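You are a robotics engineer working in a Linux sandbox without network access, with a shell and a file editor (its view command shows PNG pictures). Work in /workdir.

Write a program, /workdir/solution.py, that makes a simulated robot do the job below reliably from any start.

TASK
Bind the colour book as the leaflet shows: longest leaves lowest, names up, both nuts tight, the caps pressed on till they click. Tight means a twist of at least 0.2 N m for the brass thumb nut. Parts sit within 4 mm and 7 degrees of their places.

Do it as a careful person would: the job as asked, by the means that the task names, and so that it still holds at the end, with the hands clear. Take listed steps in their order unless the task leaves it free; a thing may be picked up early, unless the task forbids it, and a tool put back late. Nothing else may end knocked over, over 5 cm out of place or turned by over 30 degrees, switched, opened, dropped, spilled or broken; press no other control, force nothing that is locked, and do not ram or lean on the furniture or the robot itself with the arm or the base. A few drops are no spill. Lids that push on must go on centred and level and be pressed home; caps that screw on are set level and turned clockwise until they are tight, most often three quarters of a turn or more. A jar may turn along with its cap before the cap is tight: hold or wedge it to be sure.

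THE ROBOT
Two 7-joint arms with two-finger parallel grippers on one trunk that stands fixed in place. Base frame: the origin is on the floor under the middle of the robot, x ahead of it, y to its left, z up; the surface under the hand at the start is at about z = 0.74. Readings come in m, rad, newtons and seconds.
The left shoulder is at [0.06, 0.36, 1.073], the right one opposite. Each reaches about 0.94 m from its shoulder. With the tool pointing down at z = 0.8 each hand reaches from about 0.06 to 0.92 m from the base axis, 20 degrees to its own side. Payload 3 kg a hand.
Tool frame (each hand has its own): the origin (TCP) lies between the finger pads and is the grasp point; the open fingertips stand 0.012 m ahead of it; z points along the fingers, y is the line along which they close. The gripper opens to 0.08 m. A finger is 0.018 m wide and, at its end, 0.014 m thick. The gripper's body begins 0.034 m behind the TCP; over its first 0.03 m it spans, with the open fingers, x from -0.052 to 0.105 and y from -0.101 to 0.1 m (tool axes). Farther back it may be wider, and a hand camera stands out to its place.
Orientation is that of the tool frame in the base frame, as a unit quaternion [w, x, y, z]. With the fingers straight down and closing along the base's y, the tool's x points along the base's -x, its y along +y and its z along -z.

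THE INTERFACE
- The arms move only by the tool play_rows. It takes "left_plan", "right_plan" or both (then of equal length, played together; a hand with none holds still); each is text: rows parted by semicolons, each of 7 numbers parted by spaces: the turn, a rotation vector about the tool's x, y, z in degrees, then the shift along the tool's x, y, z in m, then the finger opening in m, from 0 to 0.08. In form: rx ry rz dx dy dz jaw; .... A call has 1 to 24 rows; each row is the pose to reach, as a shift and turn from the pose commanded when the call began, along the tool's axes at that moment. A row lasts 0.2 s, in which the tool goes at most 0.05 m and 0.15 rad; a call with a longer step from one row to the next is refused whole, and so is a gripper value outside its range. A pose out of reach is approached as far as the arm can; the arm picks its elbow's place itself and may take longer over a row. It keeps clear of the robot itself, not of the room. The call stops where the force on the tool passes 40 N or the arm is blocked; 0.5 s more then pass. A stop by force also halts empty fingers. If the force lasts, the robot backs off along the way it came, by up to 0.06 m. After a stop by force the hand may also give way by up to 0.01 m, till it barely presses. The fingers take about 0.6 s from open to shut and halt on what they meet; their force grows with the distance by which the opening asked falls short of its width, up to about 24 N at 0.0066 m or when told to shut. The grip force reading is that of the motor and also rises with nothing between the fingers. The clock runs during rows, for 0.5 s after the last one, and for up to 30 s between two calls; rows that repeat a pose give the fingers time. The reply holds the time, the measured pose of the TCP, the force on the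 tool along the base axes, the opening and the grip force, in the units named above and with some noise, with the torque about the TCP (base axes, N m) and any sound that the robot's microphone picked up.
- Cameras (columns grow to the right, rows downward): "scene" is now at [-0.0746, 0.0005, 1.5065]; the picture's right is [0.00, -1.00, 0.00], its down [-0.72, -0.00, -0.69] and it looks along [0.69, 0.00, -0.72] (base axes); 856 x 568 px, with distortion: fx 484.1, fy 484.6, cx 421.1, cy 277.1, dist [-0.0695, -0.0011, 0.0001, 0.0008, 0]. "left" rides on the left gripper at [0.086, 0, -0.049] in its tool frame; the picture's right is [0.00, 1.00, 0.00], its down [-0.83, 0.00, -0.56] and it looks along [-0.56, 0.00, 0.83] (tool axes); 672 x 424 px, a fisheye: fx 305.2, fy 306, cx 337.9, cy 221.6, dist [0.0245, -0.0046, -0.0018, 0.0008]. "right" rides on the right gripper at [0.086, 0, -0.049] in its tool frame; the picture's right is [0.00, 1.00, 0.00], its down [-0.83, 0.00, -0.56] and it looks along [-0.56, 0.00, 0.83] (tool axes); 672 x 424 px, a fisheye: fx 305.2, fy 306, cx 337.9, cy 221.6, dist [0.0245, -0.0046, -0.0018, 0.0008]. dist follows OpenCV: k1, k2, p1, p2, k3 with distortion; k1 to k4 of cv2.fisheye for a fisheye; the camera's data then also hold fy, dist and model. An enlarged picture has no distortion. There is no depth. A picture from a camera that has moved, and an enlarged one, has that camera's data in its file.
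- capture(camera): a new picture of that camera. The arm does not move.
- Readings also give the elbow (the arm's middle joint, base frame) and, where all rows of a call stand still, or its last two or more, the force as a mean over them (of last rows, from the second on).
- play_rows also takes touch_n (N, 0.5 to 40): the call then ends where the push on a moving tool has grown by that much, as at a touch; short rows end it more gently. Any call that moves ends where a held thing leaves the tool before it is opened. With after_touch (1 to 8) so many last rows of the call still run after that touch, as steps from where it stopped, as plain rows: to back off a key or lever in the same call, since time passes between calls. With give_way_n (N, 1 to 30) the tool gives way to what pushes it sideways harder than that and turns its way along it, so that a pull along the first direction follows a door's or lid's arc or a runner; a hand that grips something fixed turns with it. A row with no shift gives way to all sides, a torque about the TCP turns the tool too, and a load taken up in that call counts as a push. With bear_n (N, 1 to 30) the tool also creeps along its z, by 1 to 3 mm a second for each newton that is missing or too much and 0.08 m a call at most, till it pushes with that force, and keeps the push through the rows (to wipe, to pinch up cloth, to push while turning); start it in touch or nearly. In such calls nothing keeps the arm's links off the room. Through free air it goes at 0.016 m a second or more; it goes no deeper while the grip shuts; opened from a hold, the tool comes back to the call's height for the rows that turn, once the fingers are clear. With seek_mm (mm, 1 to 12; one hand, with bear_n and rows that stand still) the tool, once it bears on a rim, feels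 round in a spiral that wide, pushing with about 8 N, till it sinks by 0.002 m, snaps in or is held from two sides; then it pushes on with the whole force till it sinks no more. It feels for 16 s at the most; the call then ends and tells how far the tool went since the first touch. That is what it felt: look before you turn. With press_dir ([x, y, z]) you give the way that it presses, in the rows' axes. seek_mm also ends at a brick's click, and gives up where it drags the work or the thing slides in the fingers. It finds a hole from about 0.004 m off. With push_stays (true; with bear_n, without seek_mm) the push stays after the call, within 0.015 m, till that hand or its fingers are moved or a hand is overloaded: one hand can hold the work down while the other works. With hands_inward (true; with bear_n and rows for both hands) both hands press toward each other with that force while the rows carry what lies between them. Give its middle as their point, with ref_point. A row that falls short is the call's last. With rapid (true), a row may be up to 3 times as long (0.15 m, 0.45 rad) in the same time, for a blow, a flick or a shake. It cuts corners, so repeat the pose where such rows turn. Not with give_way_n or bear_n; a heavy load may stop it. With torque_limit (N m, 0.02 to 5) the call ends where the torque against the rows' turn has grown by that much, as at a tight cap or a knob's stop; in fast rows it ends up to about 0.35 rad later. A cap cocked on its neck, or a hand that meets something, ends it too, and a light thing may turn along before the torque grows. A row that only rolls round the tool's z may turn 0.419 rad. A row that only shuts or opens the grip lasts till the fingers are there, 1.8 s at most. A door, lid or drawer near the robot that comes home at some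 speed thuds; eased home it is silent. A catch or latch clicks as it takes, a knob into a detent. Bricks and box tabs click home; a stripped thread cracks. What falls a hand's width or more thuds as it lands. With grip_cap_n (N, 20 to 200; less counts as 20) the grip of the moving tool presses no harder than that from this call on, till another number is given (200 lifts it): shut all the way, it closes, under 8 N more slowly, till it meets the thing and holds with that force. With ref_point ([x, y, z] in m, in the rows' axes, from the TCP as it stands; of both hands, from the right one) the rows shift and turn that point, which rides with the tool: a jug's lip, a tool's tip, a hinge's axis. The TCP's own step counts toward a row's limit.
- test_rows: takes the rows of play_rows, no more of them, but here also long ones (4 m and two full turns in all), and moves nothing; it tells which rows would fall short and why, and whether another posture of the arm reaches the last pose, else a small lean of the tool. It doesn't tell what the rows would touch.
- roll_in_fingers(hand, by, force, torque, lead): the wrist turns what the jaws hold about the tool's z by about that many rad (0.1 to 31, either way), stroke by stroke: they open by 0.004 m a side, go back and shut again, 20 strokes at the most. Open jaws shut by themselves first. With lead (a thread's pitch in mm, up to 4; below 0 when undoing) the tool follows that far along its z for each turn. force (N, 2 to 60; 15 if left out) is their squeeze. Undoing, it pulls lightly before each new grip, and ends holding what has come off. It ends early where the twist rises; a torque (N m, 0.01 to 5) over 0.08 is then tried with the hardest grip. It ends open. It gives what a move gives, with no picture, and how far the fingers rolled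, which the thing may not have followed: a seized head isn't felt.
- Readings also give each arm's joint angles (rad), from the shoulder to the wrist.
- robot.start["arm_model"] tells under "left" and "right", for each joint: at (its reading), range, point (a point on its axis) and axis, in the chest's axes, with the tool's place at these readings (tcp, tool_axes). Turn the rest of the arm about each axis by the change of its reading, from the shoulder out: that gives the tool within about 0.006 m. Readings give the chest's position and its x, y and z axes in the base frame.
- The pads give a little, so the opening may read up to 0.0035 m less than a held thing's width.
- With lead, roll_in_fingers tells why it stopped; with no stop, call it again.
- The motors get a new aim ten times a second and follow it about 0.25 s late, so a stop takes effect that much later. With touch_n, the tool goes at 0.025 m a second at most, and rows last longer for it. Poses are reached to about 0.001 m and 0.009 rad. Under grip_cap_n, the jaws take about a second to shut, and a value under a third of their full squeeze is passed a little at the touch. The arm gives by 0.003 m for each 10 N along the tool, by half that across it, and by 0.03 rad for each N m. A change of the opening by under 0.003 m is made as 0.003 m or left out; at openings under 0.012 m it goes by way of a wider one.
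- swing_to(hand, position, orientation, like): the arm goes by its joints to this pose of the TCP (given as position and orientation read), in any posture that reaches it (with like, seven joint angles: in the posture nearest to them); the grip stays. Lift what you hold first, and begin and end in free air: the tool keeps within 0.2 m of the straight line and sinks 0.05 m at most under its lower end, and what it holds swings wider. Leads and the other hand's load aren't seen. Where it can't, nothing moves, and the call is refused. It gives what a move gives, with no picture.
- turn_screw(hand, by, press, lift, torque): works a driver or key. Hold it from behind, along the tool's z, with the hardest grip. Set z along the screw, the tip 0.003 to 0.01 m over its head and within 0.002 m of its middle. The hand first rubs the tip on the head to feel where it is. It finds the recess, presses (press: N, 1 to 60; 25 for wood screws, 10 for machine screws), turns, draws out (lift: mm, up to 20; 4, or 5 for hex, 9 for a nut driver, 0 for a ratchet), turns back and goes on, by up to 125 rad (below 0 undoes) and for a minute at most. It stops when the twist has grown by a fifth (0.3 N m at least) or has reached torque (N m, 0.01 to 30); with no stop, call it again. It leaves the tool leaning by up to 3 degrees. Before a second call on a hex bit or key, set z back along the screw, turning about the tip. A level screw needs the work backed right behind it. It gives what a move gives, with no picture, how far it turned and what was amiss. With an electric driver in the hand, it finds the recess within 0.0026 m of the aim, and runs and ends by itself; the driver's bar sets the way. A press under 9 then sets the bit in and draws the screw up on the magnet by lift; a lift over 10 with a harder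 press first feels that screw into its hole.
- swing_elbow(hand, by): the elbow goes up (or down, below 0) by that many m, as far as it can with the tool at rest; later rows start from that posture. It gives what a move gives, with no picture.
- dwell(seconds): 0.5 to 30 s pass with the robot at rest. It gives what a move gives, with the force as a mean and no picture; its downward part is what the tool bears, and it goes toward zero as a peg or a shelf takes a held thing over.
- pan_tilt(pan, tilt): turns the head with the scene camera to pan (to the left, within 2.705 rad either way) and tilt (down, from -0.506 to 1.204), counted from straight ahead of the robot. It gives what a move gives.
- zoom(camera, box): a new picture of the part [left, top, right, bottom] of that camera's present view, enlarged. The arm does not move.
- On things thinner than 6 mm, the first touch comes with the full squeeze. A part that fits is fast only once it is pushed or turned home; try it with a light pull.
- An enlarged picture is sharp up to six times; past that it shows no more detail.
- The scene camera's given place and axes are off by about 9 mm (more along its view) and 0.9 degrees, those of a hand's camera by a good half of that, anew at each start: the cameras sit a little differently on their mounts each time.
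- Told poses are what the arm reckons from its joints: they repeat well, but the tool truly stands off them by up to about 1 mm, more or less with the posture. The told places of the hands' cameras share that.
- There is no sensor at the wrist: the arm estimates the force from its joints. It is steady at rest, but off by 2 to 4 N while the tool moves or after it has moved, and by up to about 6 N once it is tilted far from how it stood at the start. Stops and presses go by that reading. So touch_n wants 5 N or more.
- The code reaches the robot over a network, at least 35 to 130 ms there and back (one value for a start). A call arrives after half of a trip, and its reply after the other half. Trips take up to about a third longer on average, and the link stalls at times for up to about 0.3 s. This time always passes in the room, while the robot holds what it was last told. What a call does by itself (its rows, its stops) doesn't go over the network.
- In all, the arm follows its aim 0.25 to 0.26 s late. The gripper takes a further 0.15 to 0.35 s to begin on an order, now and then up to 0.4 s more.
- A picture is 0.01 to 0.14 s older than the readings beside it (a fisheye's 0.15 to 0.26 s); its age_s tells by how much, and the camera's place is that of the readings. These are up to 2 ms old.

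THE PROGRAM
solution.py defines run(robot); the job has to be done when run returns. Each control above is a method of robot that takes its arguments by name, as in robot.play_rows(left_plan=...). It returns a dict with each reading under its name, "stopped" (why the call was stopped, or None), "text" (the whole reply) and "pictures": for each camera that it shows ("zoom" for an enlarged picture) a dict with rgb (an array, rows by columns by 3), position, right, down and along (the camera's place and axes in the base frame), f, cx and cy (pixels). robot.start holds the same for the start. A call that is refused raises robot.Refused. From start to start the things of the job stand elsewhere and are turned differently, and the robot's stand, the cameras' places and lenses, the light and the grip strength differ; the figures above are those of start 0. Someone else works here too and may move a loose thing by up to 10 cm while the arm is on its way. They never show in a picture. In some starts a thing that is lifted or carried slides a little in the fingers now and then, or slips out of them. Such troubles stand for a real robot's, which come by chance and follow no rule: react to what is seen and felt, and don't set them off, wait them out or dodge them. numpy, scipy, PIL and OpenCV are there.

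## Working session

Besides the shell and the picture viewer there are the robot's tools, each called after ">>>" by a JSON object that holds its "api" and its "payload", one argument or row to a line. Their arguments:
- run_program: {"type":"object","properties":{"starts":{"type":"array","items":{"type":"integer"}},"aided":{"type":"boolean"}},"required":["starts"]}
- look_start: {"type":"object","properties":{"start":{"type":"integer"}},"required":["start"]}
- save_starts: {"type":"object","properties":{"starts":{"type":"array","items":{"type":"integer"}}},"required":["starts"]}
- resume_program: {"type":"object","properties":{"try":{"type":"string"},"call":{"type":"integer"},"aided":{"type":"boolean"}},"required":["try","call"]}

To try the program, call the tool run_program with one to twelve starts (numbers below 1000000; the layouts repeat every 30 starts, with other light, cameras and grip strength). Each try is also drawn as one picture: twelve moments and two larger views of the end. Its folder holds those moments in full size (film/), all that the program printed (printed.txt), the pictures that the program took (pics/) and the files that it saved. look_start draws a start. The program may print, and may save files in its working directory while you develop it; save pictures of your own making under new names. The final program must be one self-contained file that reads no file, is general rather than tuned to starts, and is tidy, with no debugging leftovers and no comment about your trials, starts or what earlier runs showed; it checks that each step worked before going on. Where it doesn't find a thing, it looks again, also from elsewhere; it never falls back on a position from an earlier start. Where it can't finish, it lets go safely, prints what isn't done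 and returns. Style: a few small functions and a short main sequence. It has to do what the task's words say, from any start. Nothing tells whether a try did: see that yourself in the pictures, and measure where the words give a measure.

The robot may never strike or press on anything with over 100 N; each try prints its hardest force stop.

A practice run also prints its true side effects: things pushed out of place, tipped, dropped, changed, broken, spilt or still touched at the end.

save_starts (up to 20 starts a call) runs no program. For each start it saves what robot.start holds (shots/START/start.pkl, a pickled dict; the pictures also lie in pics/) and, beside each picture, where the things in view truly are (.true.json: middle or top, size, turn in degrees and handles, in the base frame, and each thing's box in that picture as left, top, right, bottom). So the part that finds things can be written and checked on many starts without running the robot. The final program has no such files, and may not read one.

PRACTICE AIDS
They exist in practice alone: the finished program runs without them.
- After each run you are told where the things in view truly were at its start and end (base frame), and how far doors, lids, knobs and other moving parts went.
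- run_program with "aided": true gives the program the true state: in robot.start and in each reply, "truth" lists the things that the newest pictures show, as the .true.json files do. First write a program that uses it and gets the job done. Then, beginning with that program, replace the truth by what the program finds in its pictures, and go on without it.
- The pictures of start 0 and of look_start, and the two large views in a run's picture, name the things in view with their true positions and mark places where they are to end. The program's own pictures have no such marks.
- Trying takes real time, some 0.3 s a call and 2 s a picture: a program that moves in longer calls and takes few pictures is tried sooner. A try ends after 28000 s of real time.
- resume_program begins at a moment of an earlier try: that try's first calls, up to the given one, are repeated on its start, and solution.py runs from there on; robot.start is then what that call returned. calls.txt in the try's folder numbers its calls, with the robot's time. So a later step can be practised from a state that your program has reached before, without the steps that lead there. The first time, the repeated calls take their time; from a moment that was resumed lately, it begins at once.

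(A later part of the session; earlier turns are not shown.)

```bash
cd /workdir; cat src/a_core.py src/c_arm.py
```

```text
"""Bind the colour book: stack the leaves on their posts, lay the bar, tighten the nuts, cap the posts.

Lengths are in metres and angles in degrees. A frame is a 4 x 4 matrix in the robot's base frame.
A hand's attitude is a yaw (where its camera side points) and a lean (camera side up when positive).
"""
import itertools
from dataclasses import dataclass

import cv2
import numpy as np
from scipy import ndimage
from scipy.optimize import least_squares
from scipy.spatial.transform import Rotation
import pickle, time  #DBG
LOG = open('log.txt', 'a')  #DBG
SHOTS = [0]  #DBG
np.set_printoptions(precision=4, suppress=True, linewidth=200)  #DBG
def log(*a): print(*a, file=LOG); LOG.flush()  #DBG

# Heights of the work place.
TABLE = 0.740
MAT = TABLE + 0.0085
LEAF_REST = MAT + 0.013
BOARD = MAT + 0.012
PLAIN_TIP = BOARD + 0.0545
THREAD_TIP = BOARD + 0.0565

# How far behind the posts the leaflet stands.
LEAFLET = 0.15

# Sizes of the parts.
LENGTHS = (0.156, 0.141, 0.126, 0.111, 0.096, 0.081, 0.066)
LEAF_WIDTH, LEAF_THICK, LEAF_HEAD = 0.0454, 0.005, 0.014
BAR_LENGTH, BAR_WIDTH, BAR_THICK = 0.132, 0.024, 0.007
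PITCH, HOLE_RADIUS, POST_RADIUS = 0.024, 0.0038, 0.003
BAR_SEAT = BOARD + len(LENGTHS) * LEAF_THICK + BAR_THICK

UP = np.array([0.0, 0.0, 1.0])
FINGERS_DOWN = np.diag([1.0, -1.0, -1.0, 1.0])


class Trouble(Exception):
    """A step did not work out."""


# ---------------------------------------------------------------- geometry

def frame(position, yaw=0.0, pitch=0.0, roll=0.0):
    T = np.eye(4)
    T[:3, :3] = Rotation.from_euler("ZXY", [yaw, roll, pitch], degrees=True).as_matrix()
    T[:3, 3] = position
    return T


def nudged(T, step):
    """The frame turned about its origin by step[:3] (rad) and shifted by step[3:], in its own axes."""
    D = np.eye(4)
    D[:3, :3] = Rotation.from_rotvec(step[:3]).as_matrix()
    D[:3, 3] = step[3:6]
    return T @ D


def step_between(A, B):
    """The turn and shift, in A's axes, that make B of A."""
    D = np.linalg.inv(A) @ B
    return np.r_[Rotation.from_matrix(D[:3, :3]).as_rotvec(), D[:3, 3]]


def carry(T, points):
    return np.asarray(points, float) @ T[:3, :3].T + T[:3, 3]


def heading(vector):
    return float(np.degrees(np.arctan2(vector[1], vector[0])))


def tilt_of(axis):
    return float(np.degrees(np.arccos(np.clip(axis[2], -1, 1))))


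def wrap(angle, centre=0.0):
    return (angle - centre + 180) % 360 - 180 + centre


def unit(vectors):
    return vectors / (np.linalg.norm(vectors, axis=-1, keepdims=True) + 1e-9)


def spokes(count):
    a = np.linspace(0, 2 * np.pi, count, endpoint=False)
    return np.stack([np.cos(a), np.sin(a), np.zeros(count)], 1)


@dataclass
class Pose:
    """Where a hand is to be; roll is the slope of the line along which its fingers close."""
    position: np.ndarray
    yaw: float
    lean: float
    roll: float = 0.0

    @property
    def angles(self):
        return np.array([self.yaw, self.lean, self.roll])

    @property
    def matrix(self):
        return frame(self.position, self.yaw, -self.lean, self.roll) @ FINGERS_DOWN

    def shifted(self, step):
        return Pose(self.position + step, *self.angles)

    def at_height(self, z):
        return self.shifted((z - self.position[2]) * UP)

    def towards(self, other, share):
        return Pose(self.position + share * (other.position - self.position),
                    *self.angles + share * (other.angles - self.angles))


def pose_putting(point, place, *angles):
    """The pose that brings a point of the tool frame to a place."""
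    return Pose(place - carry(Pose(np.zeros(3), *angles).matrix, point), *angles)


# ---------------------------------------------------------------- pictures

def camera_frame(picture):
    T = np.eye(4)
    T[:3, :3] = Rotation.from_matrix(np.array([picture[k] for k in ("right", "down", "along")]).T).as_matrix()
    T[:3, 3] = picture["position"]
    return T


class View:
    """A picture and the camera that took it; `fix` corrects the camera's seat on its mount."""

    def __init__(self, picture, fix=np.zeros(6), tool=None, opening=0.0):
        self.picture, self.tool, self.opening = picture, tool, opening
        self.told = camera_frame(picture)
        self.T = nudged(self.told, fix)
        self.light = None

    def project(self, points, camera=None):
        T, lens = self.T if camera is None else camera, self.picture
        X = (np.asarray(points) - T[:3, 3]) @ T[:3, :3]
        xy = X[..., :2] / np.maximum(X[..., 2:], 1e-4)
        if lens.get("model") == "fisheye":
            r = np.linalg.norm(xy, axis=-1, keepdims=True) + 1e-9
            angle = np.arctan(r)
            xy = xy / r * angle * np.polyval([*lens["dist"][::-1], 1], angle ** 2)
        return xy * [lens["f"], lens.get("fy", lens["f"])] + [lens["cx"], lens["cy"]]

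    def sees(self, points, margin=3):
        uv, size = self.project(points), np.array(self.picture["rgb"].shape[1::-1])
        return np.all((uv > margin) & (uv < size - 1 - margin), axis=-1) & ~self.behind_fingers(points)

    def behind_fingers(self, points):
        """Whether the lines of sight to these points pass through the fingers or the hand."""
        if self.tool is None:
            return np.zeros(np.shape(points)[:-1], bool)
        eye, points = (carry(np.linalg.inv(self.tool), p) for p in (self.T[:3, 3], points))
        hidden = False
        for x in (-0.010, 0.0, 0.010):
            share = (x - eye[0]) / (points[..., 0] - eye[0] - 1e-9)
            hit = eye + share[..., None] * (points - eye)
            side = np.abs(hit[..., 1]) - self.opening / 2
            finger = (side > -0.0015) & (side < 0.016 + np.maximum(-hit[..., 2], 0)) & (hit[..., 2] < 0.0135)
            hidden = hidden | ((share > 0) & (share < 1.1) & (finger | (hit[..., 2] < -0.03)))
        return hidden

    def colours(self, points):
        """Logarithmic colours at a sheet of points, so that differences are ratios of light."""
        if self.light is None:
            self.light = np.log(self.picture["rgb"].astype(np.float32) + 12)
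        uv = np.clip(self.project(points), -9, 9999).astype(np.float32)
        return cv2.remap(self.light, uv[..., 0], uv[..., 1], cv2.INTER_LINEAR, borderMode=cv2.BORDER_REPLICATE)

    def from_above(self, z, reach, step):
        """The level plane at height z round the camera: its points and their colours."""
        ticks = np.arange(-reach, reach, step)
        x, y = np.meshgrid(self.T[0, 3] + ticks, self.T[1, 3] + ticks, indexing="ij")
        points = np.stack([x, y, np.full_like(x, z)], -1)
        return points, self.colours(points)

    def pixel_size(self, point):
        return np.linalg.norm(point - self.T[:3, 3]) / self.picture["f"]


# ---------------------------------------------------------------- the arms

LONGEST_STRETCH = 0.712


def pad_corner(lean):
    """The finger pads' lowest corner in the tool frame."""
    return np.array([-0.009 * np.sign(lean), 0, 0.013])


def hand_boxes(jaw):
    """The half of the hand at y > 0 as boxes in the tool frame: housing, two cameras, finger, finger tip and wrist."""
    w = jaw / 2
    return np.array([[(-0.024, 0, -0.1), (0.024, 0.101, -0.034)],
                     [(-0.052, 0, -0.08), (-0.02, 0.016, -0.04)],
                     [(0.06, 0, -0.07), (0.102, 0.016, -0.039)],
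                     [(-0.01, w + 0.006, -0.034), (0.01, w + 0.026, -0.014)],
                     [(-0.009, w, -0.014), (0.009, w + 0.014, 0.012)],
                     [(-0.05, 0, -0.25), (0.05, 0.05, -0.1)]])


def clearance(pose, jaw, points):
    """How near the hand comes to any of these points."""
    points = carry(np.linalg.inv(pose.matrix), points)[:, None]
    points[..., 1] = np.abs(points[..., 1])
    low, high = hand_boxes(jaw).transpose(1, 0, 2)
    return np.linalg.norm(np.maximum(np.maximum(low - points, points - high), 0), axis=2).min()


def post_lines(board):
    return carry(board, np.vstack([np.linspace(post * [1, 1, 0], post, 12) for post in POSTS]))


def leg(start, end, speed=1.0):
    """Poses for the rows from one pose to another, starting and ending softly."""
    turn = np.linalg.norm(end.angles - start.angles)
    count = int(max(np.linalg.norm(end.position - start.position) / 0.044, turn / 7.6) / speed) + 1
    shares = np.cumsum([0.5] + [1.0] * (count - 1) + [0.4, 0.1])
    return [start.towards(end, share) for share in shares / shares[-1]]


class Arm:
    def __init__(self, robot, side):
        self.robot, self.side = robot, side
        self.outward = 1 if side == "left" else -1
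        self.shoulder = np.array([0.06, 0.36 * self.outward, 1.073])
        self.pose, self.jaw, self.held = Pose(None, 140.0 * self.outward, 0.0), 0.08, 0.0
        self.source, self.sounds = None, ""
        self.read(robot.start)
        self.aim = self.T
        self.mount = np.linalg.inv(self.T) @ camera_frame(robot.start["pictures"][side])
        self.lens = robot.start["pictures"][side]
        self.fix = np.zeros(6)
        self.board = None
        self.partner = None

    def call(self, control, **arguments):
        try:
            reply = getattr(self.robot, control)(**arguments)
        except self.robot.Refused as refusal:
            raise Trouble(f"the robot refuses {control}: {refusal}") from None
        self.sounds += str(reply.get("heard", ""))
        return reply

    def read(self, reply):
        w, *xyz = reply[self.side + "_orientation"]
        self.T = np.eye(4)
        self.T[:3, :3] = Rotation.from_quat([*xyz, w]).as_matrix()
        self.T[:3, 3] = reply[self.side + "_position"]
        self.pose = self.pose_of(self.T)
        self.width = reply[self.side + "_width"]
        self.force = np.array(reply[self.side + "_force"])
        self.moment = np.array(reply[self.side + "_moment"])
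        self.joints = reply[self.side + "_joint angles"]
        self.stopped = reply["stopped"]
        self.reply = reply  #DBG

    def pose_of(self, T):
        yaw, roll, pitch = Rotation.from_matrix((T @ FINGERS_DOWN)[:3, :3]).as_euler("ZXY", degrees=True)
        return Pose(T[:3, 3].copy(), wrap(yaw, self.pose.yaw), -pitch, roll)

    @property
    def asked(self):
        return self.pose_of(self.aim)

    def plan(self, rows):
        """The text for rows given as (pose, opening)."""
        steps = [(step_between(self.aim, pose.matrix), jaw) for pose, jaw in rows]
        return {self.side + "_plan": "; ".join(
            " ".join(f"{v:.5f}" for v in (*np.degrees(step[:3]), *step[3:], jaw)) for step, jaw in steps)}

    def can_reach(self, *poses):
        return "would fall short" not in self.call("test_rows", **self.plan([(pose, self.jaw) for pose in poses]))["text"]

    def play(self, rows, **options):
        self.jaw = rows[-1][1]
        reply = self.call("play_rows", **self.plan(rows), **options)
        self.read(reply)
        self.partner.read(reply)
        if self.stopped:
            self.partner.aim = self.partner.T
        if "out of reach" in reply["text"] and self.off(rows[-1][0]) > 0.002:
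            self.stopped = self.stopped or "out of reach"
        self.aim = self.T if self.stopped else rows[-1][0].matrix
        if "out of reach" in reply["text"]: log('   SHORT', [l for l in reply['text'].split('\n') if 'out of reach' in l])  #DBG
        r = self.reply; log('   ', self.side[0], len(rows), 'err', ((self.pose.position - rows[-1][0].position) * 1e3).round(1), round(self.pose.yaw - rows[-1][0].yaw, 1), round(self.pose.lean - rows[-1][0].lean, 1), 'at', self.pose.position, round(self.pose.yaw), round(self.pose.lean), round(self.pose.roll, 1), 'f', self.force, 'w', self.width, 'j', np.round(r[self.side + '_joint angles'], 1), r['clock'], options or '', (self.stopped or '')[:70], {k: v for k, v in r.items() if k[:4] not in ('left', 'righ', 'ches', 'head', 'text', 'cloc', 'stop', 'pict', 'trut')} or '')  #DBG
        if self.held and self.width < self.held - 0.005:
            self.held = 0.0
            raise Trouble("a part slipped out of the fingers")

    def go(self, target, jaw=None, speed=1.0, **options):
        """Move in a straight line; tells whether the hand got there without being stopped."""
        jaw = self.jaw if jaw is None else jaw
        for pieces in range(len(leg(self.asked, target, speed)) // 21 + 1, 0, -1):
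            poses = leg(self.asked, self.asked.towards(target, 1 / pieces), speed)
            self.play([(pose, jaw) for pose in poses + poses[-1:]][:24], **options)
            if self.stopped:
                return False
        return True

    def off(self, target):
        """How far the fingers' surroundings are from where a pose would have them."""
        turn = np.radians(np.linalg.norm(self.pose.angles - target.angles))
        return np.linalg.norm(self.pose.position - target.position) + 0.04 * turn

    def recheck(self, share):
        """In free air: take up a share of the difference between where the hand is and where it was sent."""
        self.aim = nudged(self.aim, step_between(self.aim, self.T) * share)

    def reach(self, target, jaw=None, within=0.004):
        """Move through free air, and correct till the hand is there."""
        for _ in range(3):
            self.go(target, jaw)
            there = self.off(target) < within
            self.recheck(0.3 if there else 1.0)
            if there:
                return
            if self.off(target) > 0.008:
                break
        if self.off(target) > max(within, 0.005):
            raise Trouble(f"the {self.side} hand does not get to {target.position.round(3)}")

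    def cross(self, target, jaw=None, within=0.004):
        """Move at height, drawing the arm in on the way where the straight line is out of reach."""
        limit = max(LONGEST_STRETCH, self.stretch(self.asked), self.stretch(target)) + 0.001
        inward = (self.shoulder - target.position) * [1, 1, 0]
        for pull in np.arange(0, 0.3, 0.02):
            via = self.asked.towards(target, 0.5).shifted(pull * inward)
            if max(map(self.stretch, leg(self.asked, via) + leg(via, target))) < limit:
                break
        if pull:
            self.go(via, jaw)
        self.reach(target, jaw, within)

    def travel(self, target, jaw=None, within=0.004, height=0.87):
        """Rise, cross over and come down."""
        if abs(self.joints[2]) > 1.5:
            self.park()
        height = max(height, target.position[2])
        if self.pose.position[2] < height - 0.02:
            self.reach(self.pose.at_height(height))
        if target.position[2] < height - 0.02:
            self.cross(target.at_height(height), jaw)
        self.cross(target, jaw, within)

    def fingers(self, jaw):
        self.held = 0.0
        self.play([(self.asked, jaw)] * 2)

    def grip(self, least, most):
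        """Shut the fingers; tells whether they hold a thing of about the expected size."""
        self.fingers(0.0)
        if least < self.width < most:
            self.held, self.source = self.width, self.pose
        return bool(self.held)

    def let_go(self):
        """Put back what the hand holds where it was taken from, and stand aside."""
        self.recheck(1.0)
        if self.held:
            self.travel(self.source.shifted(0.02 * UP))
            self.go(self.source.shifted(0.0005 * UP), speed=0.1, touch_n=7)
        if self.jaw < self.width - 0.005:
            self.fingers(self.width + 0.007)
        self.park()

    def park(self):
        """Stand aside, and unwind the shoulder if the elbow has wandered round it."""
        rest = Pose(np.array([0.62, 0.46 * self.outward, 0.98]), 40.0 * self.outward, 10.0)
        if self.off(rest) > 0.02:
            self.reach(self.pose.at_height(max(self.pose.position[2], 0.93)), within=0.015)
            self.go(rest)
        if abs(self.joints[2]) > 0.4:
            x, y, z, w = Rotation.from_matrix(rest.matrix[:3, :3]).as_quat()
            self.read(self.call("swing_to", hand=self.side, position=rest.position.tolist(), orientation=[w, x, y, z],
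                                like=[0.15, 0.2, 0.0, 2.1, 0.0, 0.8, -2.2]))
            log('   swing', self.pose.position, self.pose.angles, self.joints, self.reply['clock'], self.stopped)  #DBG
        self.aim = self.T

    def take_turn(self):
        self.partner.park()

    def look(self, points=None):
        """A new picture, enlarged round the points if some are given."""
        if points is None:
            picture = self.call("capture", camera=self.side)["pictures"][self.side]
        else:
            uv = View(self.lens).project(points, nudged(self.T @ self.mount, self.fix))
            size = np.array(self.lens["rgb"].shape[1::-1])
            half = np.clip(np.ptp(uv, axis=0).max() / 2 + 8, 50, 160)
            middle = np.clip((uv.min(0) + uv.max(0)) / 2, half, size - 1 - half)
            box = [int(v) for v in (*(middle - half), *(middle + half))]
            picture = self.call("zoom", camera=self.side, box=box)["pictures"]["zoom"]
        SHOTS[0] += 1; log('  shot', SHOTS[0]); pickle.dump(dict(picture={k: v for k, v in picture.items() if k != 'rgb'}, jpg=cv2.imencode('.png', picture['rgb'])[1], fix=self.fix, tool=self.T, opening=self.width), open('shot%03d.pkl' % SHOTS[0], 'wb'))  #DBG
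        return View(picture, self.fix, self.T, self.width)

    @property
    def eye(self):
        return nudged(self.T @ self.mount, self.fix)[:3, 3]

    def note_board(self, board):
        self.board = self.partner.board = board

    def within_reach(self, pose):
        """The pose, drawn towards the shoulder as far as need be."""
        while self.stretch(pose) > LONGEST_STRETCH:
            pose = pose.shifted((self.shoulder - pose.position) * [0.01, 0.01, 0])
        return pose

    def bearing(self, place):
        return heading(np.asarray(place) - self.shoulder)

    def looking_at(self, place, distance, yaw=0.0, lean=28.0):
        """The pose with a place in the middle of the camera's picture."""
        return pose_putting(carry(nudged(self.mount, self.fix), [0, 0, distance]), np.asarray(place), yaw, lean)

    def stretch(self, pose):
        """How far the wrist is from the shoulder at best; the arm's straight length is 0.719 m."""
        axis = pose.matrix[:3, 2]
        line = pose.position - 0.207 * axis - self.shoulder
        along = line @ axis
        return np.hypot(along, np.linalg.norm(line - along * axis) - 0.088)
```

```bash
cd /workdir; cat src/g_mount.py
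```

```text
# ---------------------------------------------------------------- bringing nuts and caps to their posts

NUT_GAPE = 0.035
MOUNTING_LEANS = (25, 33, 42)
TURNING_LEANS = (-25, -20, -15, -8, 0, 10, 20, 30, 36, 42, 47)


def book_points(board):
    """Points in the stacked book, its nuts and its board."""
    x, y = np.meshgrid(np.linspace(-0.152, 0.026, 23), np.linspace(-0.075, 0.075, 21))
    leaves = sum(x > LEAF_HEAD - length - 0.004 for length in LENGTHS) * LEAF_THICK
    z = (leaves + 0.028 * (np.abs(x) < 0.016)) * (np.abs(y) < 0.068) * (x < 0.02)
    return carry(board, np.vstack([np.stack([x, y, share * z], -1).reshape(-1, 3) for share in (0.5, 1)]))


def leaflet_points(board):
    y, z = np.meshgrid(np.arange(-0.32, 0.1, 0.02), np.arange(0, 0.2, 0.02))
    return board[:3, 3] + np.stack([LEAFLET + 0.55 * z, y, z + TABLE - BOARD], -1).reshape(-1, 3)


def rest_points(leaves):
    """Points along the two rests on which each leaf lay."""
    return np.vstack([carry(leaf.T, [x, y, -LEAF_THICK]) for leaf in leaves for y in np.linspace(-0.015, 0.015, 5)
                      for x in (LEAF_HEAD - 0.032, LEAF_HEAD - leaf.length + 0.012)])


def hindrance(arm, pose, jaw, obstacles):
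    """By how much a pose is out of reach, too low for the hand's cameras, or too near to things."""
    corners = np.array([(box[i, 0], 0, box[1, 2]) for box in hand_boxes(jaw)[:3] for i in (0, 1)])
    return max(0, arm.stretch(pose) - LONGEST_STRETCH, MAT + 0.003 - carry(pose.matrix, corners)[:, 2].min(),
               0.005 - clearance(pose, jaw, obstacles))


def ground_heights(part, points):
    """How high the ground is under points near a part: the tray's where the picture shows wood, else the table's."""
    colours = part.ground.colours(points[None] * [1, 1, 0] + MAT * UP)[0]
    wood = colours[:, 0] - colours[:, 2] > 0.35
    return np.maximum(np.where(wood, MAT, TABLE), part.middle[2] - part.kind.depth(part.axis) - 0.001)


def holds_on(arm, part):
    """Poses that take a part by its wall or its ends with the finger tips just over the ground."""
    kind, bearing = part.kind, arm.bearing(part.middle)
    soles = np.array([(x, side * (kind.radius + y), 0.013) for x in (-0.01, 0, 0.01)
                      for side in (-1, 1) for y in (0.004, 0.012, 0.02)])
    ways = [(kind.turn_point, lean) for lean in TURNING_LEANS]
    ways += [(kind.mount_point, lean) for lean in MOUNTING_LEANS if part.is_upright]
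    for (point, lean), turn in itertools.product(ways, range(0, 360, 15)):
        yaw = wrap(heading(part.axis) + turn, bearing + 140 * arm.outward)
        if -15 < (yaw - bearing) * arm.outward < 275:
            pose = pose_putting(point, part.middle, yaw, lean)
            tips = carry(pose.matrix, soles)
            yield pose.shifted(max(0, (ground_heights(part, tips) - tips[:, 2]).max() + 0.001) * UP), point


def righting_lean(held):
    """The lean at which a held part stands most nearly upright, and the tilt that it has then."""
    return min(((lean, tilt_of(Pose(np.zeros(3), 0, lean).matrix[:3, :3] @ held.axis)) for lean in TURNING_LEANS),
               key=lambda item: item[1])


def mounting_yaw(arm, point, post, lean):
    """The least yaw at which the arm gets a point of its tool over a post, or None."""
    tip = carry(arm.board, post) + 0.007 * UP
    for yaw in np.linspace(heading(arm.board[:, 0]), arm.bearing(tip), 4):
        if arm.stretch(pose_putting(point, tip, yaw, lean)) < LONGEST_STRETCH:
            return yaw
    return None


@dataclass
class Hold:
    """A way to take a part, and the yaw at which it then goes on its post; None if it has to be set down first."""
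    cost: float
    arm: Arm
    part: Part
    pose: Pose
    yaw: float


def choose_hold(bench, kind, post):
    """The best way to take one of the loose parts of a kind: straight to its post, or else to stand it up."""
    holds = []
    for arm, part in itertools.product(bench.arms, (part for part in bench.loose if part.kind is kind)):
        obstacles = bench.obstacles(but=part)
        for pose, point in holds_on(arm, part):
            held = part.moved(np.linalg.inv(pose.matrix))
            yaw = mounting_yaw(arm, point, post, pose.lean) if point == kind.mount_point else None
            skew = np.degrees(np.arcsin(abs(held.axis[1])))
            cost = 30 * (yaw is None) + righting_lean(held)[1] * (yaw is None) + 4 * min(skew, 90 - skew)
            cost += 20000 * hindrance(arm, pose, 2 * kind.radius + 0.014, obstacles)
            cost += 2000 * np.linalg.norm(held.middle - point) + 40000 * max(held.middle[2] - 0.0125, 0)
            cost += 0.05 * abs(pose.lean) + 0.02 * abs(pose.yaw - arm.bearing(part.middle) - 30 * arm.outward)
            cost += 50 * sum(arm is hold.arm and abs(pose.yaw - hold.pose.yaw) < 20 and
                             np.linalg.norm(part.middle - hold.part.middle) < 0.005 for hold in bench.tried)
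            holds.append(Hold(cost, arm, part, pose, yaw))
    if not holds:
        raise Trouble(f"no loose {kind.name} is to be seen")
    hold = min(holds, key=lambda hold: hold.cost)  #DBG
    log('hold', hold.arm.side, kind.name, hold.part.middle, round(hold.cost, 1), hold.pose.angles.round(), hold.yaw, carry(np.linalg.inv(hold.pose.matrix), hold.part.middle))  #DBG
    return min(holds, key=lambda hold: hold.cost)


def pick_part(hold):
    """Look once more, then take the part; gives it in the tool's frame."""
    arm, part, gape = hold.arm, hold.part, 2 * hold.part.kind.radius + 0.014
    arm.take_turn()
    arm.travel(hold.pose.shifted(0.03 * UP), jaw=gape)
    seen = seen_near(arm.look(around(part.middle, 0.026)), part, UP)
    if seen is None or np.linalg.norm(seen.middle - part.middle) > 0.005:
        raise Trouble(f"a {part.kind.name} is no longer where it was")
    pose = hold.pose.shifted(seen.middle - part.middle)
    arm.reach(pose.shifted(0.018 * UP), within=0.002)
    if not arm.go(pose, speed=0.25, touch_n=8) or not arm.grip(0.012, 2 * part.kind.radius + 0.004):
        raise Trouble(f"a {part.kind.name} is not to be gripped")
    held = Part(part.kind, seen.middle, UP if part.is_upright else part.axis).moved(np.linalg.inv(arm.T))
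    held.middle[1] = 0
    arm.reach(arm.asked.shifted(0.03 * UP))
    return held


def set_down(bench, arm, held):
    """Stand a held part on a free spot of the tray, as upright as the wrist allows; gives the spot."""
    spot, lean, obstacles = bench.free_spot(), righting_lean(held)[0], bench.obstacles()
    poses = []
    for turn in (90, 270, 60, 120, 240, 30, 150, 210):
        pose = pose_putting(held.middle, spot, arm.bearing(spot) + turn * arm.outward, lean)
        lowest = min(held.moved(pose.matrix).hull[:, 2].min(), carry(pose.matrix, pad_corner(lean))[2])
        poses.append(pose.shifted((MAT + 0.001 - lowest) * UP))
    pose = min(poses, key=lambda pose: hindrance(arm, pose, arm.width + 0.012, obstacles))
    log('set down', spot, pose.angles, hindrance(arm, pose, arm.width + 0.012, obstacles))  #DBG
    arm.travel(pose.shifted(0.012 * UP), within=0.002)
    arm.go(pose, speed=0.08, touch_n=7)
    arm.fingers(arm.width + 0.012)
    arm.reach(arm.asked.shifted(0.03 * UP))
    return spot


def slip_over(arm, held, post, yaw):
    """Measure a held part and its post in one picture, and let it go over the post's tip; tells whether it did."""
    kind, lean, posts = held.kind, arm.asked.lean, POSTS[POSTS[:, 1] * post[1] > 0]

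    def over(offset):
        return pose_putting(held.middle, carry(arm.board, post + offset + kind.depth(UP) * UP), yaw, lean)

    arm.travel(over([-0.026, 0, 0.012]))
    guess = held.moved(arm.T)
    view = arm.look(np.vstack([around(guess.middle, 0.02), *(around(tip, 0.012) for tip in carry(arm.board, posts))]))
    seen, board = seen_near(view, guess, UP, least=0.3, sway=0), fit_board(view, arm.board, posts)
    log('   in hand', seen and (seen.middle - guess.middle) * 1e3)  #DBG
    if board is None:
        raise Trouble("the board is no longer where it was")
    arm.note_board(board)
    if seen is None or np.linalg.norm(seen.middle - guess.middle) > 0.003:
        return False
    held = seen.moved(np.linalg.inv(arm.T))
    for aside in (np.zeros(3), *0.0012 * spokes(6)[[0, 3, 1, 4, 2, 5]]):
        arm.reach(over(aside + 0.004 * UP), within=0.001)
        arm.go(over(aside - 0.0035 * UP), speed=0.04, touch_n=7)
        log('   sunk', (over(0).position - arm.pose.position) * 1e3)  #DBG
        if arm.pose.position[2] < over(-0.0018 * UP).position[2]:
            arm.fingers(arm.width + 0.008)
            arm.reach(arm.asked.shifted(0.02 * UP))
            return True
        arm.go(over(aside + 0.004 * UP), speed=0.1)
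    return False


def height_on_post(arm, kind, post):
    """How high over the bar a part of this kind stands on a post, or None if there is none."""
    tip = carry(arm.board, post)
    pose = pose_putting(kind.mount_point, tip + 0.025 * UP, heading(arm.board[:, 0]), 22.0)
    arm.travel(arm.within_reach(pose), jaw=NUT_GAPE, height=0.855)
    part = Part(kind, tip * [1, 1, 0] + (BAR_SEAT + 0.004 + kind.depth(UP)) * UP, UP)
    seen = seen_near(arm.look(around(part.middle, 0.03)), part, (tip - arm.eye) * [1, 1, 0], least=0.5, sway=0)
    log('   on post', seen and (seen.middle - part.middle + 0.004 * UP) * 1e3)  #DBG
    if seen is None or np.linalg.norm((seen.middle - tip)[:2]) > 0.003:
        return None
    return seen.middle[2] - kind.depth(UP) - BAR_SEAT


def put_on_post(bench, kind, post, again):
    """Take a loose part of this kind to a post, by way of a free spot where it lies awkwardly."""
    log('MOUNT', kind.name, post, again)  #DBG
    if again:
        arm, bench.loose = bench.nearest(carry(bench.board, post))[0], []
        locate_board(arm, POSTS[1:3] if kind is NUT else POSTS[::3])
        if height_on_post(arm, kind, post) is not None:
            return
    for _ in range(7):
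        if not any(part.kind is kind for part in bench.loose):
            bench.loose = find_parts(bench, bench.wanted)
        hold = choose_hold(bench, kind, post)
        bench.loose.remove(hold.part)
        bench.tried.append(hold)
        held = pick_part(hold)
        if hold.yaw is not None and slip_over(hold.arm, held, post, hold.yaw):
            if height_on_post(hold.arm, kind, post) is None:
                break
            return
        part = examine(hold.arm, kind, set_down(bench, hold.arm, held) + 0.008 * UP)
        bench.loose += [part] if part else []
    raise Trouble(f"a {kind.name} does not go on its post")


# ---------------------------------------------------------------- tightening and pressing home

HOLDING = 18.0


def touch_book(arm, post):
    """Set shut fingers on the corner of the stack that is farthest from a post, leaning away from it."""
    spot = carry(arm.board, [LEAF_HEAD - LENGTHS[0] + 0.001, (1.5 * PITCH + 0.02) * arm.outward, LEAF_THICK])
    pose = pose_putting(pad_corner(-15), spot, heading(spot - carry(arm.board, post)), -15)
    arm.take_turn()
    arm.travel(pose.shifted(0.012 * UP), jaw=0.0)
    if arm.go(pose.shifted(-0.007 * UP), speed=0.1, touch_n=6):
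        raise Trouble("the book is not under the holding hand")


def bear_down(arm, slack):
    """Press the book to the tray with no push sideways, which would drag its leaves."""
    inward = unit((arm.shoulder - arm.pose.position) * [1, 1, 0])
    for _ in range(4):
        missing = HOLDING * UP - arm.force
        if np.linalg.norm(missing) < slack:
            return
        arm.go(arm.asked.shifted((0.4 * missing[2] * inward - missing) / 2200), speed=0.1)
    if arm.force[2] < HOLDING / 2:
        raise Trouble("the book is not under the holding hand")


def stroke_for(arm, post):
    """The poses through which the hand can turn a nut clockwise: in reach, and with the fingers off the next post."""
    strokes = []
    for lean in (0, -10, -20, -30, -40, -48):
        poses = []
        for turn in range(42, 139, 8):
            pose = pose_putting([0, 0, 0.005], carry(arm.board, post), heading(arm.board[:, 0]) + turn * arm.outward, lean)
            pose = pose.shifted((BAR_SEAT + 0.003 - carry(pose.matrix, pad_corner(lean))[2]) * UP)
            poses += [pose] if arm.stretch(pose) < LONGEST_STRETCH else []
        strokes.append(sorted(poses, key=lambda pose: -pose.yaw))
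    return max(strokes, key=len)


def turn_nut(arm, stroke, widths):
    """Swing back, grip the nut and turn it bit by bit; tells whether it is so tight that the pads ride up its lobes."""
    back = [pose for pose in stroke[::-1] if pose.yaw > arm.asked.yaw]
    arm.play([(pose, NUT_GAPE) for pose in [arm.asked] + back])
    arm.recheck(0.4)
    arm.play([(stroke[0], NUT_GAPE), (stroke[0], 0.0)])
    for k in range(1, len(stroke), 2):
        arm.play([(pose, 0.0) for pose in stroke[k:k + 2]])
        widths.append(arm.width)
        log('X', k * 8 + 8, arm.width, arm.moment[2], ((arm.pose.position - arm.asked.position) * 1e3).round(1), arm.partner.force)  #DBG
        if arm.stopped or arm.width < 2 * NUT.radius - 0.004:
            raise Trouble("a nut does not turn as it should")
        if arm.width > min(widths) + 0.0005:
            return True
    return False


def tighten(bench, post, again):
    """Screw a nut down stroke by stroke, while the other hand holds the book, till it turns no further."""
    arm = bench.left if post[1] > 0 else bench.right
    log('TIGHTEN', arm.side)  #DBG
    locate_board(arm, POSTS[1:3])
    touch_book(arm.partner, post)
    bear_down(arm.partner, 2.5)
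    stroke = stroke_for(arm, post)
    middle = stroke[len(stroke) // 2]
    arm.travel(middle.shifted(0.025 * UP), jaw=NUT_GAPE, within=0.0015)
    stroke = [pose for pose in stroke if arm.can_reach(middle, pose)]
    if len(stroke) < 4 or not arm.go(middle, speed=0.2, touch_n=8):
        raise Trouble("the fingers do not get round a nut")
    log('stroke', stroke[0].angles, stroke[-1].angles, len(stroke))  #DBG
    spare = 0 if len(stroke) == 13 else max(len(stroke) - 7, 0)
    stroke, widths, tight = stroke[spare // 2:][:len(stroke) - spare], [], False
    while not tight and len(widths) < 200:
        bear_down(arm.partner, 7)
        tight = turn_nut(arm, stroke, widths)
        pull = (arm.pose.position - arm.asked.position) * [1, 1, 0]
        stroke = [pose.shifted(0.5 * (pull - np.clip(pull, -0.001, 0.001))) for pose in stroke]
    arm.fingers(NUT_GAPE)
    arm.park()
    arm.partner.let_go()
    locate_board(arm, POSTS[1:3])
    height = height_on_post(arm, NUT, post)
    if not tight or height is None or height > 0.003:
        raise Trouble("a nut is not down on the bar")


def press_home(bench, post, again):
    """Push a cap down with shut finger tips till it clicks; it takes only while upright, so they stay over the post."""
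    arm = bench.nearest(carry(bench.board, post))[0]
    log('PRESS', arm.side)  #DBG
    locate_board(arm, POSTS[::3])
    top = carry(arm.board, post + [0.0005, 0, 0.0065])
    poses = [pose_putting(pad_corner(lean), top, arm.bearing(top), lean) for lean in (15, 25, 33)]
    pose = min(poses, key=lambda pose: max(arm.stretch(pose), LONGEST_STRETCH - 0.005))
    arm.travel(pose.shifted(0.005 * UP), jaw=0.0, within=0.001)
    arm.sounds = ""
    arm.go(pose.shifted(-0.002 * UP), speed=0.1)
    start, inward = arm.pose.position, unit((arm.shoulder - top) * [1, 1, 0])
    for step in range(36):
        if "snap" in arm.sounds or "click" in arm.sounds or arm.stopped or arm.pose.position[2] < start[2] - 0.005:
            break
        deeper = 0.0018 * (0.2 * inward - UP) * (arm.force[2] < 34)
        rocking = 0.001 * spokes(6)[step // 2 % 6] * (step > 20)
        arm.go(arm.asked.shifted(deeper + 0.6 * (start + rocking - arm.pose.position) * [1, 1, 0]), speed=0.1)
        log('X', step, ((arm.pose.position - start) * 1e3).round(1), arm.force, arm.sounds)  #DBG
    arm.go(pose.shifted(0.02 * UP), speed=0.3)
    if "snap" not in arm.sounds and "click" not in arm.sounds:
        raise Trouble("a cap does not click")
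```

```bash
cd /workdir; cat src/b_plates.py src/d_survey.py
```

```text
# ---------------------------------------------------------------- finding flat parts and posts

LYING = (0.004, 0.004, 0.05, 0.002, 0.002, 0.001)
LOOSE = (0.1, 0.1, 0.1, 0.004, 0.004, 0.004)
HELD = (0.01, 0.05, 0.02, 0.004, 0.002, 0.003)


def ring(centre, radius, count=32):
    """Edge points of a hole or post, with directions leading off the plain surface round it."""
    return np.hstack([centre + radius * spokes(count), -spokes(count)])


def straight(start, end, outward):
    count = int(np.linalg.norm(np.subtract(end, start)) / 0.002)
    return np.hstack([np.linspace(start, end, count + 4)[2:-2], np.tile(outward, (count, 1))])


@dataclass
class Plate:
    """A leaf or the bar. Its frame lies in its top face amid its holes; a leaf reaches out along -x."""
    length: float
    T: np.ndarray
    redness: float = 0.0
    fit: float = 0.0

    @property
    def is_bar(self):
        return self.length == BAR_LENGTH

    @property
    def name(self):
        return "the bar" if self.is_bar else f"a leaf of {self.length * 1000:.0f} mm"

    @property
    def thick(self):
        return BAR_THICK if self.is_bar else LEAF_THICK

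    @property
    def width(self):
        return BAR_WIDTH if self.is_bar else LEAF_WIDTH

    @property
    def gape(self):
        """How wide the fingers open for it; there is little room between the bar and the board."""
        return self.width + (0.006 if self.is_bar else 0.014)

    @property
    def holes(self):
        places = (-2, -1, 1, 2) if self.is_bar else (-0.5, 0.5)
        return np.array([[0, PITCH * k, 0] for k in places])

    @property
    def corners(self):
        front, back, side = ((BAR_WIDTH / 2, -BAR_WIDTH / 2, BAR_LENGTH / 2) if self.is_bar
                             else (LEAF_HEAD, LEAF_HEAD - self.length, LEAF_WIDTH / 2))
        return np.array([[front, -side, 0], [front, side, 0], [back, side, 0], [back, -side, 0]])

    @property
    def middle(self):
        return carry(self.T, self.corners.mean(0))

    @property
    def edges(self):
        """Its sides and holes; a leaf's far end, where the name is printed, is left out."""
        c = self.corners
        sides = [straight(c[k], c[(k + 1) % 4], spokes(4)[k]) for k in range(4) if self.is_bar or k != 2]
        return sides + [ring(hole, HOLE_RADIUS) for hole in self.holes]


def first_edges(view, points, directions, span):
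    """Walk across each expected edge: how far off the first clear change of colour lies, and if there is one."""
    pixel = view.pixel_size(points.mean(0))
    steps = np.arange(-span - 3 * pixel, span + 3 * pixel, pixel / 2)
    lines = points[:, None] + directions[:, None] * steps[None, :, None]
    along = np.cross(directions, points - view.T[:3, 3])
    along *= pixel / np.linalg.norm(along, axis=1)[:, None]
    colours = np.exp([view.colours(lines + k * along[:, None]) for k in (-2, -1, 0, 1, 2)]).mean(0)
    colours /= colours.mean(1, keepdims=True)
    slope = 2 * np.linalg.norm(ndimage.gaussian_filter1d(colours, 2.0, axis=1, order=1), axis=2)
    inner = slope[:, 1:-1]
    peaks = (inner >= slope[:, :-2]) & (inner > slope[:, 2:]) & (np.abs(steps[1:-1]) < span)
    peaks &= inner > np.maximum(0.3 * (inner * peaks).max(1, keepdims=True), 0.03)
    row, k = np.arange(len(points)), peaks.argmax(1) + 1
    before, top, after = slope[row, k - 1], slope[row, k], slope[row, k + 1]
    offsets = steps[k] + pixel / 4 * (before - after) / np.minimum(before - 2 * top + after, -1e-6)
    return offsets, peaks.any(1) & view.sees(points, 6)


def best_shift(view, edges, T, span, step, turn=0.0):
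    """The frame shifted and turned in its own plane to where the picture has most contrast across these edges."""
    ticks = np.arange(-span, span + step / 2, step)
    shifts = np.array([(x, y, 0) for x in ticks for y in ticks])
    turns = int(np.radians(turn) * np.abs(edges[:, :2]).max() / step / 2 + 0.5)
    best = (0.0, T)
    for turned in (T @ frame([0, 0, 0], yaw) for yaw in np.linspace(-turn, turn, 2 * turns + 1) * bool(turns)):
        inner, outer = (view.colours(carry(turned, shifts[:, None] + edges[:, :3] + k * step * edges[:, 3:]))
                        for k in (-1, 1))
        contrast = np.tanh(np.linalg.norm(inner - outer, axis=2) / 0.25).mean(1)
        if contrast.max() > best[0]:
            best = (contrast.max(), turned @ frame(shifts[contrast.argmax()]))
    log('contrast', round(best[0], 2))  #DBG
    return best[1]


def softened(misses, scale):
    """Misses for a least-squares fit in which the large ones count little."""
    return np.sign(misses) * scale * np.sqrt(np.log1p((misses / scale) ** 2))


def fit_edges(view, edges, T, freedom, spans=(0.003, 0.0015, 0.001), wall=0.0):
    """Move a frame till its edges lie on the picture's; `freedom` is the doubt in each turn (rad) and shift.

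    Where the wall under an edge is in sight, the picture may have the edge anywhere on it.
    Returns the frame and, for each edge point, whether the picture has an edge there."""
    start, x, freedom = T, np.zeros(6), np.asarray(freedom)
    pixel = view.pixel_size(T[:3, 3])
    grain = max(pixel, 0.0004)
    for span in spans:
        points, directions = carry(T, edges[:, :3]), edges[:, 3:] @ T[:3, :3].T
        offsets, found = first_edges(view, points, directions, max(span, 2.5 * pixel))
        seen = view.project(points + directions * offsets[:, None])
        run = view.project(points + 1e-4 * np.cross(T[:3, 2], directions)) - view.project(points)
        across = run[:, ::-1] * [-1, 1] / (np.linalg.norm(run, axis=1)[:, None] + 1e-9)
        walls = np.maximum(((view.project(points - wall * T[:3, 2]) - view.project(points)) * across).sum(1), 0)

        def misses(x):
            beyond = ((seen - view.project(carry(nudged(start, x * freedom), edges[:, :3]))) * across).sum(1)
            return (beyond - 0.9 * np.clip(beyond, 0, walls)) * pixel / grain

        scale, weight = max(0.7, span / grain / 8), np.sqrt(100 / len(edges))
        x = least_squares(lambda x: np.r_[weight * softened(misses(x)[found], scale), x], x, max_nfev=30).x
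        T = nudged(start, x * freedom)
    return T, found & (np.abs(misses(x)) < 1.5)


def spots(view, z, reach, inner, outer):
    """Round spots in a level plane: its points, and each one's colour less that of twelve points round it."""
    points, colours = view.from_above(z, reach, 0.001)
    middle, smooth = cv2.GaussianBlur(colours, (0, 0), inner * 1000 / 2), cv2.GaussianBlur(colours, (0, 0), 0.6)
    offsets = np.round(spokes(12)[:, :2] * outer * 1000).astype(int)
    return points, np.array([middle - np.roll(smooth, k, (0, 1)) for k in offsets])


def summits(points, strength, least):
    tops = (strength == ndimage.maximum_filter(strength, 9)) & (strength > least)
    return points[tops][np.argsort(-strength[tops])]


def find_holes(view, z, reach=0.3):
    points, contrast = spots(view, z, reach, 0.003, 0.006)
    strength = np.linalg.norm(contrast.mean(0), axis=2) - 2 * np.linalg.norm(contrast.std(0), axis=2)
    return summits(points, strength * view.sees(points), 0.12)[:120]


def hole_pairs(view, z=LEAF_REST):
    """Frames amid two holes that are a pitch apart, with y along the pair."""
    return [frame((a + b) / 2, heading(b - a) + 90) for a, b in itertools.combinations(find_holes(view, z), 2)
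            if abs(np.linalg.norm(a - b) - PITCH) < 0.003]


def fit_plate(view, plate, freedom, spans=(0.003, 0.0015, 0.001), doubt=0.0):
    """The plate where the picture shows it, or None if one of its sides or holes in view is not there."""
    pieces = [piece[view.sees(carry(plate.T, piece[:, :3]), 8)] for piece in plate.edges]
    pieces = [piece for piece in pieces if len(piece) > 5]
    if len(pieces) < 5:
        return None
    T, good = fit_edges(view, np.vstack(pieces), plate.T, freedom, spans, plate.thick)
    shares = [part.mean() for part in np.split(good, np.cumsum([len(piece) for piece in pieces])[:-1])]
    plate.shares = np.round(shares, 2)  #DBG
    if min(shares) < 0.5 - doubt or np.mean(shares) < 0.8 - doubt:
        return None
    return Plate(plate.length, T, plate.redness, np.mean(shares))


def redness_of(view, leaf):
    """Red against green in a leaf, less that of the ground beside it, which takes the camera's cast out."""
    x = np.linspace(LEAF_HEAD - leaf.length + 0.025, -0.008, 15)[:, None]
    colours = view.colours(carry(leaf.T, np.stack(np.broadcast_arrays(x, [-0.01, 0.01, -0.036, 0.036], 0.0), -1)))
    redness = colours[..., 0] - colours[..., 1]
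    return float(np.median(redness[:, :2]) - np.median(redness[:, 2:]))


def leaf_length(view, leaf):
    """Which length a leaf has, by how far its sides stand out; None if its end is not in sight."""
    reach = np.arange(0.005, LENGTHS[0] + 0.02, 0.001)
    across = np.array([-0.020, 0.020, -0.029, 0.029])
    strips = carry(leaf.T, np.stack(np.broadcast_arrays(LEAF_HEAD - reach[:, None], across, 0.0), -1))
    colours = ndimage.gaussian_filter1d(view.colours(strips), 1.0, axis=0)
    contrast = np.linalg.norm(colours[:, :2] - colours[:, 2:], axis=2).mean(1)
    faint = ndimage.binary_opening(contrast < 0.45 * np.median(contrast[:55]), np.ones(6))
    end = 50 + faint[50:].argmax()
    length = min(LENGTHS, key=lambda length: abs(length - reach[end]))
    leaf.reach = reach[end]  #DBG
    return length if view.sees(strips[20:end + 6]).all() and abs(length - reach[end]) < 0.006 else None


def find_plates(view, z=LEAF_REST, freedom=LYING):
    """The leaves and the bar that lie in plain sight at about height z."""
    found = []
    for pair, turn in itertools.product(hole_pairs(view, z), (0, 180)):
        T = pair @ frame([0, 0, 0], turn)
        leaf = fit_plate(view, Plate(LENGTHS[-1], T), freedom)
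        if leaf:
            leaf.length = leaf_length(view, leaf)
            plate = leaf.length and Plate(leaf.length, leaf.T, redness_of(view, leaf), leaf.fit)
        else:
            T = T @ frame([0, 1.5 * PITCH, 0.002]) @ frame([0, 0, 0], 180 * (T[0, 0] < 0))
            plate = fit_plate(view, Plate(BAR_LENGTH, T), freedom)
        if plate and all(np.linalg.norm(plate.T[:3, 3] - other.T[:3, 3]) > 0.006 for other in found):
            found.append(plate)
    return found


POSTS = np.array([[0, PITCH * k, tip - BOARD] for k, tip in
                  ((2, THREAD_TIP), (1, PLAIN_TIP), (-1, PLAIN_TIP), (-2, THREAD_TIP))])


def find_board(view):
    """How well four bright tips stand in a row, and the board's frame: in its top face, x away from the robot."""
    points, contrast = spots(view, PLAIN_TIP, 0.25, 0.003, 0.007)
    bright = np.sort(contrast[..., 2], axis=0)[3] * view.sees(points)
    bright = ndimage.maximum_filter(bright, 5)
    best = (0.0, None)
    for yaw in range(-40, 41, 2):
        offsets = np.round(carry(frame([0, 0, 0], yaw), POSTS)[:, :2] * 1000).astype(int)
        each = np.array([np.roll(bright, -k, (0, 1)) for k in offsets])
        score = (2 * each.min(0) + each.mean(0)) / 3
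        if score.max() > best[0]:
            best = (score.max(), frame([*points.reshape(-1, 3)[score.argmax(), :2], BOARD], yaw))
    log('board', best[0])  #DBG
    return best


def fit_board(view, board, posts=POSTS):
    """The board's frame from a close picture of some of its posts' tips, or None if they are not there."""
    about = frame(posts.mean(0))
    edges = np.vstack([ring(post - drop * UP, radius, 24) for post in posts - about[:3, 3]
                       for drop, radius in ((0.0013, POST_RADIUS), (0, POST_RADIUS - 0.00115))])
    edges = edges[view.sees(carry(board @ about, edges[:, :3]), 12)]
    if len(edges) < 40 * min(len(posts), 2):
        return None
    several = len(posts) > 1
    T = best_shift(view, edges, board @ about, 0.008, 0.0003, 5 * several)
    freedom = [1e-6, 1e-6, 0.02, 0.002, 0.002, 0.001] if several else [1e-6, 1e-6, 1e-6, 0.002, 0.002, 1e-6]
    T, good = fit_edges(view, edges, T, freedom, (0.0007, 0.0005, 0.0005))
    log('fit_board', (T @ np.linalg.inv(about))[:3, 3], round(heading(T[:, 0]), 2), len(edges), good.mean().round(2))  #DBG
    return T @ np.linalg.inv(about) if good.mean() > 0.75 else None


# ---------------------------------------------------------------- getting to know the place

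def hole_pixels(view, hole):
    """Where the middle of a hole lies in a picture, or None."""
    sight = hole - view.T[:3, 3]
    if tilt_of(-sight / np.linalg.norm(sight)) > 48 or not view.sees(hole + 0.008 * spokes(6)).all():
        return None
    T, good = fit_edges(view, ring(np.zeros(3), HOLE_RADIUS), frame(hole), [1e-6] * 3 + [0.003] * 3, (0.002, 0.001))
    middle = view.project(T[:3, 3])
    return middle if good.mean() > 0.75 else None


def camera_fix(views, pairs):
    """The camera's true seat on its mount, from pairs of holes seen in several views; also the pixels' misfit."""
    ends = np.array([[0, -PITCH / 2, 0], [0, PITCH / 2, 0]])
    holes = np.vstack([carry(T, ends) for T in pairs])
    sightings = []
    for view in views:
        for seen, (k, pair) in itertools.product(hole_pairs(view), enumerate(pairs)):
            agreement = seen[:3, 1] @ pair[:3, 1]
            if np.linalg.norm(seen[:3, 3] - pair[:3, 3]) < 0.04 and abs(agreement) > 0.99:
                middles = [hole_pixels(view, hole) for hole in carry(seen, ends * np.sign(agreement))]
                if all(middle is not None for middle in middles):
                    sightings += [(view, 2 * k + end, middle) for end, middle in enumerate(middles)]
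    if len(sightings) < 30:
        return None, np.inf
    groups = [(view, [k for v, k, _ in sightings if v is view], np.array([p for v, _, p in sightings if v is view]))
              for view in views]

    def misses(x):
        places = holes + np.c_[x[7:].reshape(-1, 2), np.full(len(holes), x[6])]
        return np.concatenate([(view.project(places[ks], nudged(view.told, x[:6])) - pixels).ravel()
                               for view, ks, pixels in groups if ks])

    x = least_squares(lambda x: np.r_[misses(x), x[6] / 0.0003, x[7:] / 0.05], np.zeros(7 + 2 * len(holes)),
                      loss="soft_l1", f_scale=0.7, x_scale=0.001).x
    log('calib', len(sightings), np.degrees(x[:3]), x[3:7] * 1e3, np.median(np.abs(misses(x))))  #DBG
    return x[:6], np.median(np.abs(misses(x)))


def leaf_heads(view):
    """Hole pairs that have a leaf's head round them."""
    return [T for T in hole_pairs(view) if any(
        fit_plate(view, Plate(LENGTHS[-1], T @ frame([0, 0, 0], turn)), LOOSE) for turn in (0, 180))]


def calibrate(arm):
    """Look at the leaves' holes from several sides to learn how the hand's camera really sits."""
    for x, y in ((0.74, 0.22), (0.70, 0.12), (0.78, 0.32), (0.62, 0.25)):
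        arm.travel(arm.looking_at([x, y * arm.outward, LEAF_REST], 0.25))
        pairs = leaf_heads(arm.look())
        pairs = sorted(pairs, key=lambda T: abs(T[1, 3] - y * arm.outward))[:8]
        if len(pairs) < 3:
            continue
        middle = np.mean([T[:3, 3] for T in pairs], axis=0) * [1, 1, 0] + [-0.02, 0, LEAF_REST]
        middle[0] = min(middle[0], 0.76)
        views = []
        for dx, dy, yaw, lean in ((0, 0.06, 0, 25), (0.04, -0.06, 0, 28), (-0.06, 0, 0, 20), (0, 0, 0, 2),
                                  (0, 0, 60, 10), (-0.02, 0, 120, 10), (-0.02, 0, 80, 32)):
            arm.travel(arm.looking_at(middle + [dx, dy * arm.outward, 0], 0.185, yaw * arm.outward, lean))
            views.append(arm.look())
        fix, misfit = camera_fix(views, pairs)
        if misfit < 0.35:
            arm.fix = fix
            return
    raise Trouble(f"the {arm.side} camera finds no leaves to calibrate on")


def spot_board(arm):
    """Look for the posts from one place after another; gives the board's frame by the clearest sight of them."""
    best = (0.3, None)
    for x, y in ((0.76, 0.0), (0.76, 0.12), (0.76, -0.12), (0.68, 0.05), (0.68, -0.05)):
        arm.travel(arm.looking_at([x, y, PLAIN_TIP], 0.2, 0, 30))
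        best = max(best, find_board(arm.look()), key=lambda found: found[0])
        if best[0] > 0.5:
            break
    if best[1] is None:
        raise Trouble("the board's posts are not to be seen")
    return best[1]


def locate_board(arm, posts=POSTS):
    """Measure the tips of some posts from close by with this arm's own camera."""
    arm.take_turn()
    for attempt, (distance, lean) in enumerate(((0.105, 28), (0.12, 36), (0.11, 22), (0.105, 28))):
        guess = spot_board(arm) if arm.board is None or attempt > 1 else arm.board
        tips = carry(guess, POSTS)
        arm.travel(arm.looking_at(tips.mean(0), distance, heading(guess[:, 0]), lean), jaw=max(arm.jaw, 0.03))
        board = fit_board(arm.look(tips * 1.25 - tips.mean(0) * 0.25), guess, posts)
        if board is not None:
            arm.note_board(board)
            return
    raise Trouble("the board's posts are not to be made out")


def survey(arm, places):
    """The plates that lie about as seen from over these places; where sightings differ, the closest and best counts."""
    found = []
    for x, y in places:
        arm.travel(arm.looking_at([x, y, LEAF_REST], 0.25), jaw=0.08)
        view = arm.look()
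        found += [(np.linalg.norm(plate.middle - view.T[:3, 3]), plate) for plate in find_plates(view)]
    found.sort(key=lambda item: item[0] - 2 * item[1].fit)
    plates = distinct([plate for distance, plate in found if distance < 0.35])
    log('survey', arm.side, *['\n   %d %s %.1f %.2f' % (p.length * 1e3 + .5, p.T[:3, 3], heading(p.T[:, 0]), p.redness) for p in plates])  #DBG
    return plates


def distinct(plates):
    kept = []
    for plate in plates:
        if all(np.linalg.norm(plate.middle - other.middle) > 0.02 for other in kept):
            kept.append(plate)
    return kept


def take_stock(bench, again):
    """Get to know the cameras and the board, and find the bar and the leaves: (green, red), the longest first."""
    plates = []
    for back, sides in ((0.10, (0.15, 0.29)), (0.17, (0.05, 0.22, 0.38)), (0.02, (0.12, 0.25, 0.38))):
        for arm in bench.arms:
            arm.take_turn()
            if not arm.fix.any():
                calibrate(arm)
            if arm.board is None:
                locate_board(arm)
            x, y = arm.board[:2, 3]
            plates = distinct(survey(arm, [(x - back, y + arm.outward * side) for side in sides]) + plates)
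        bench.pairs = [sorted((p for p in plates if p.length == length), key=lambda p: p.redness) for length in LENGTHS]
        bench.bar = next((plate for plate in plates if plate.is_bar), None)
        if bench.bar and all(len(pair) == 2 for pair in bench.pairs):
            bench.rests = [Plate(leaf.length, leaf.T) for pair in bench.pairs for leaf in pair]
            return
    raise Trouble("not all of the leaves and the bar are to be seen")
```

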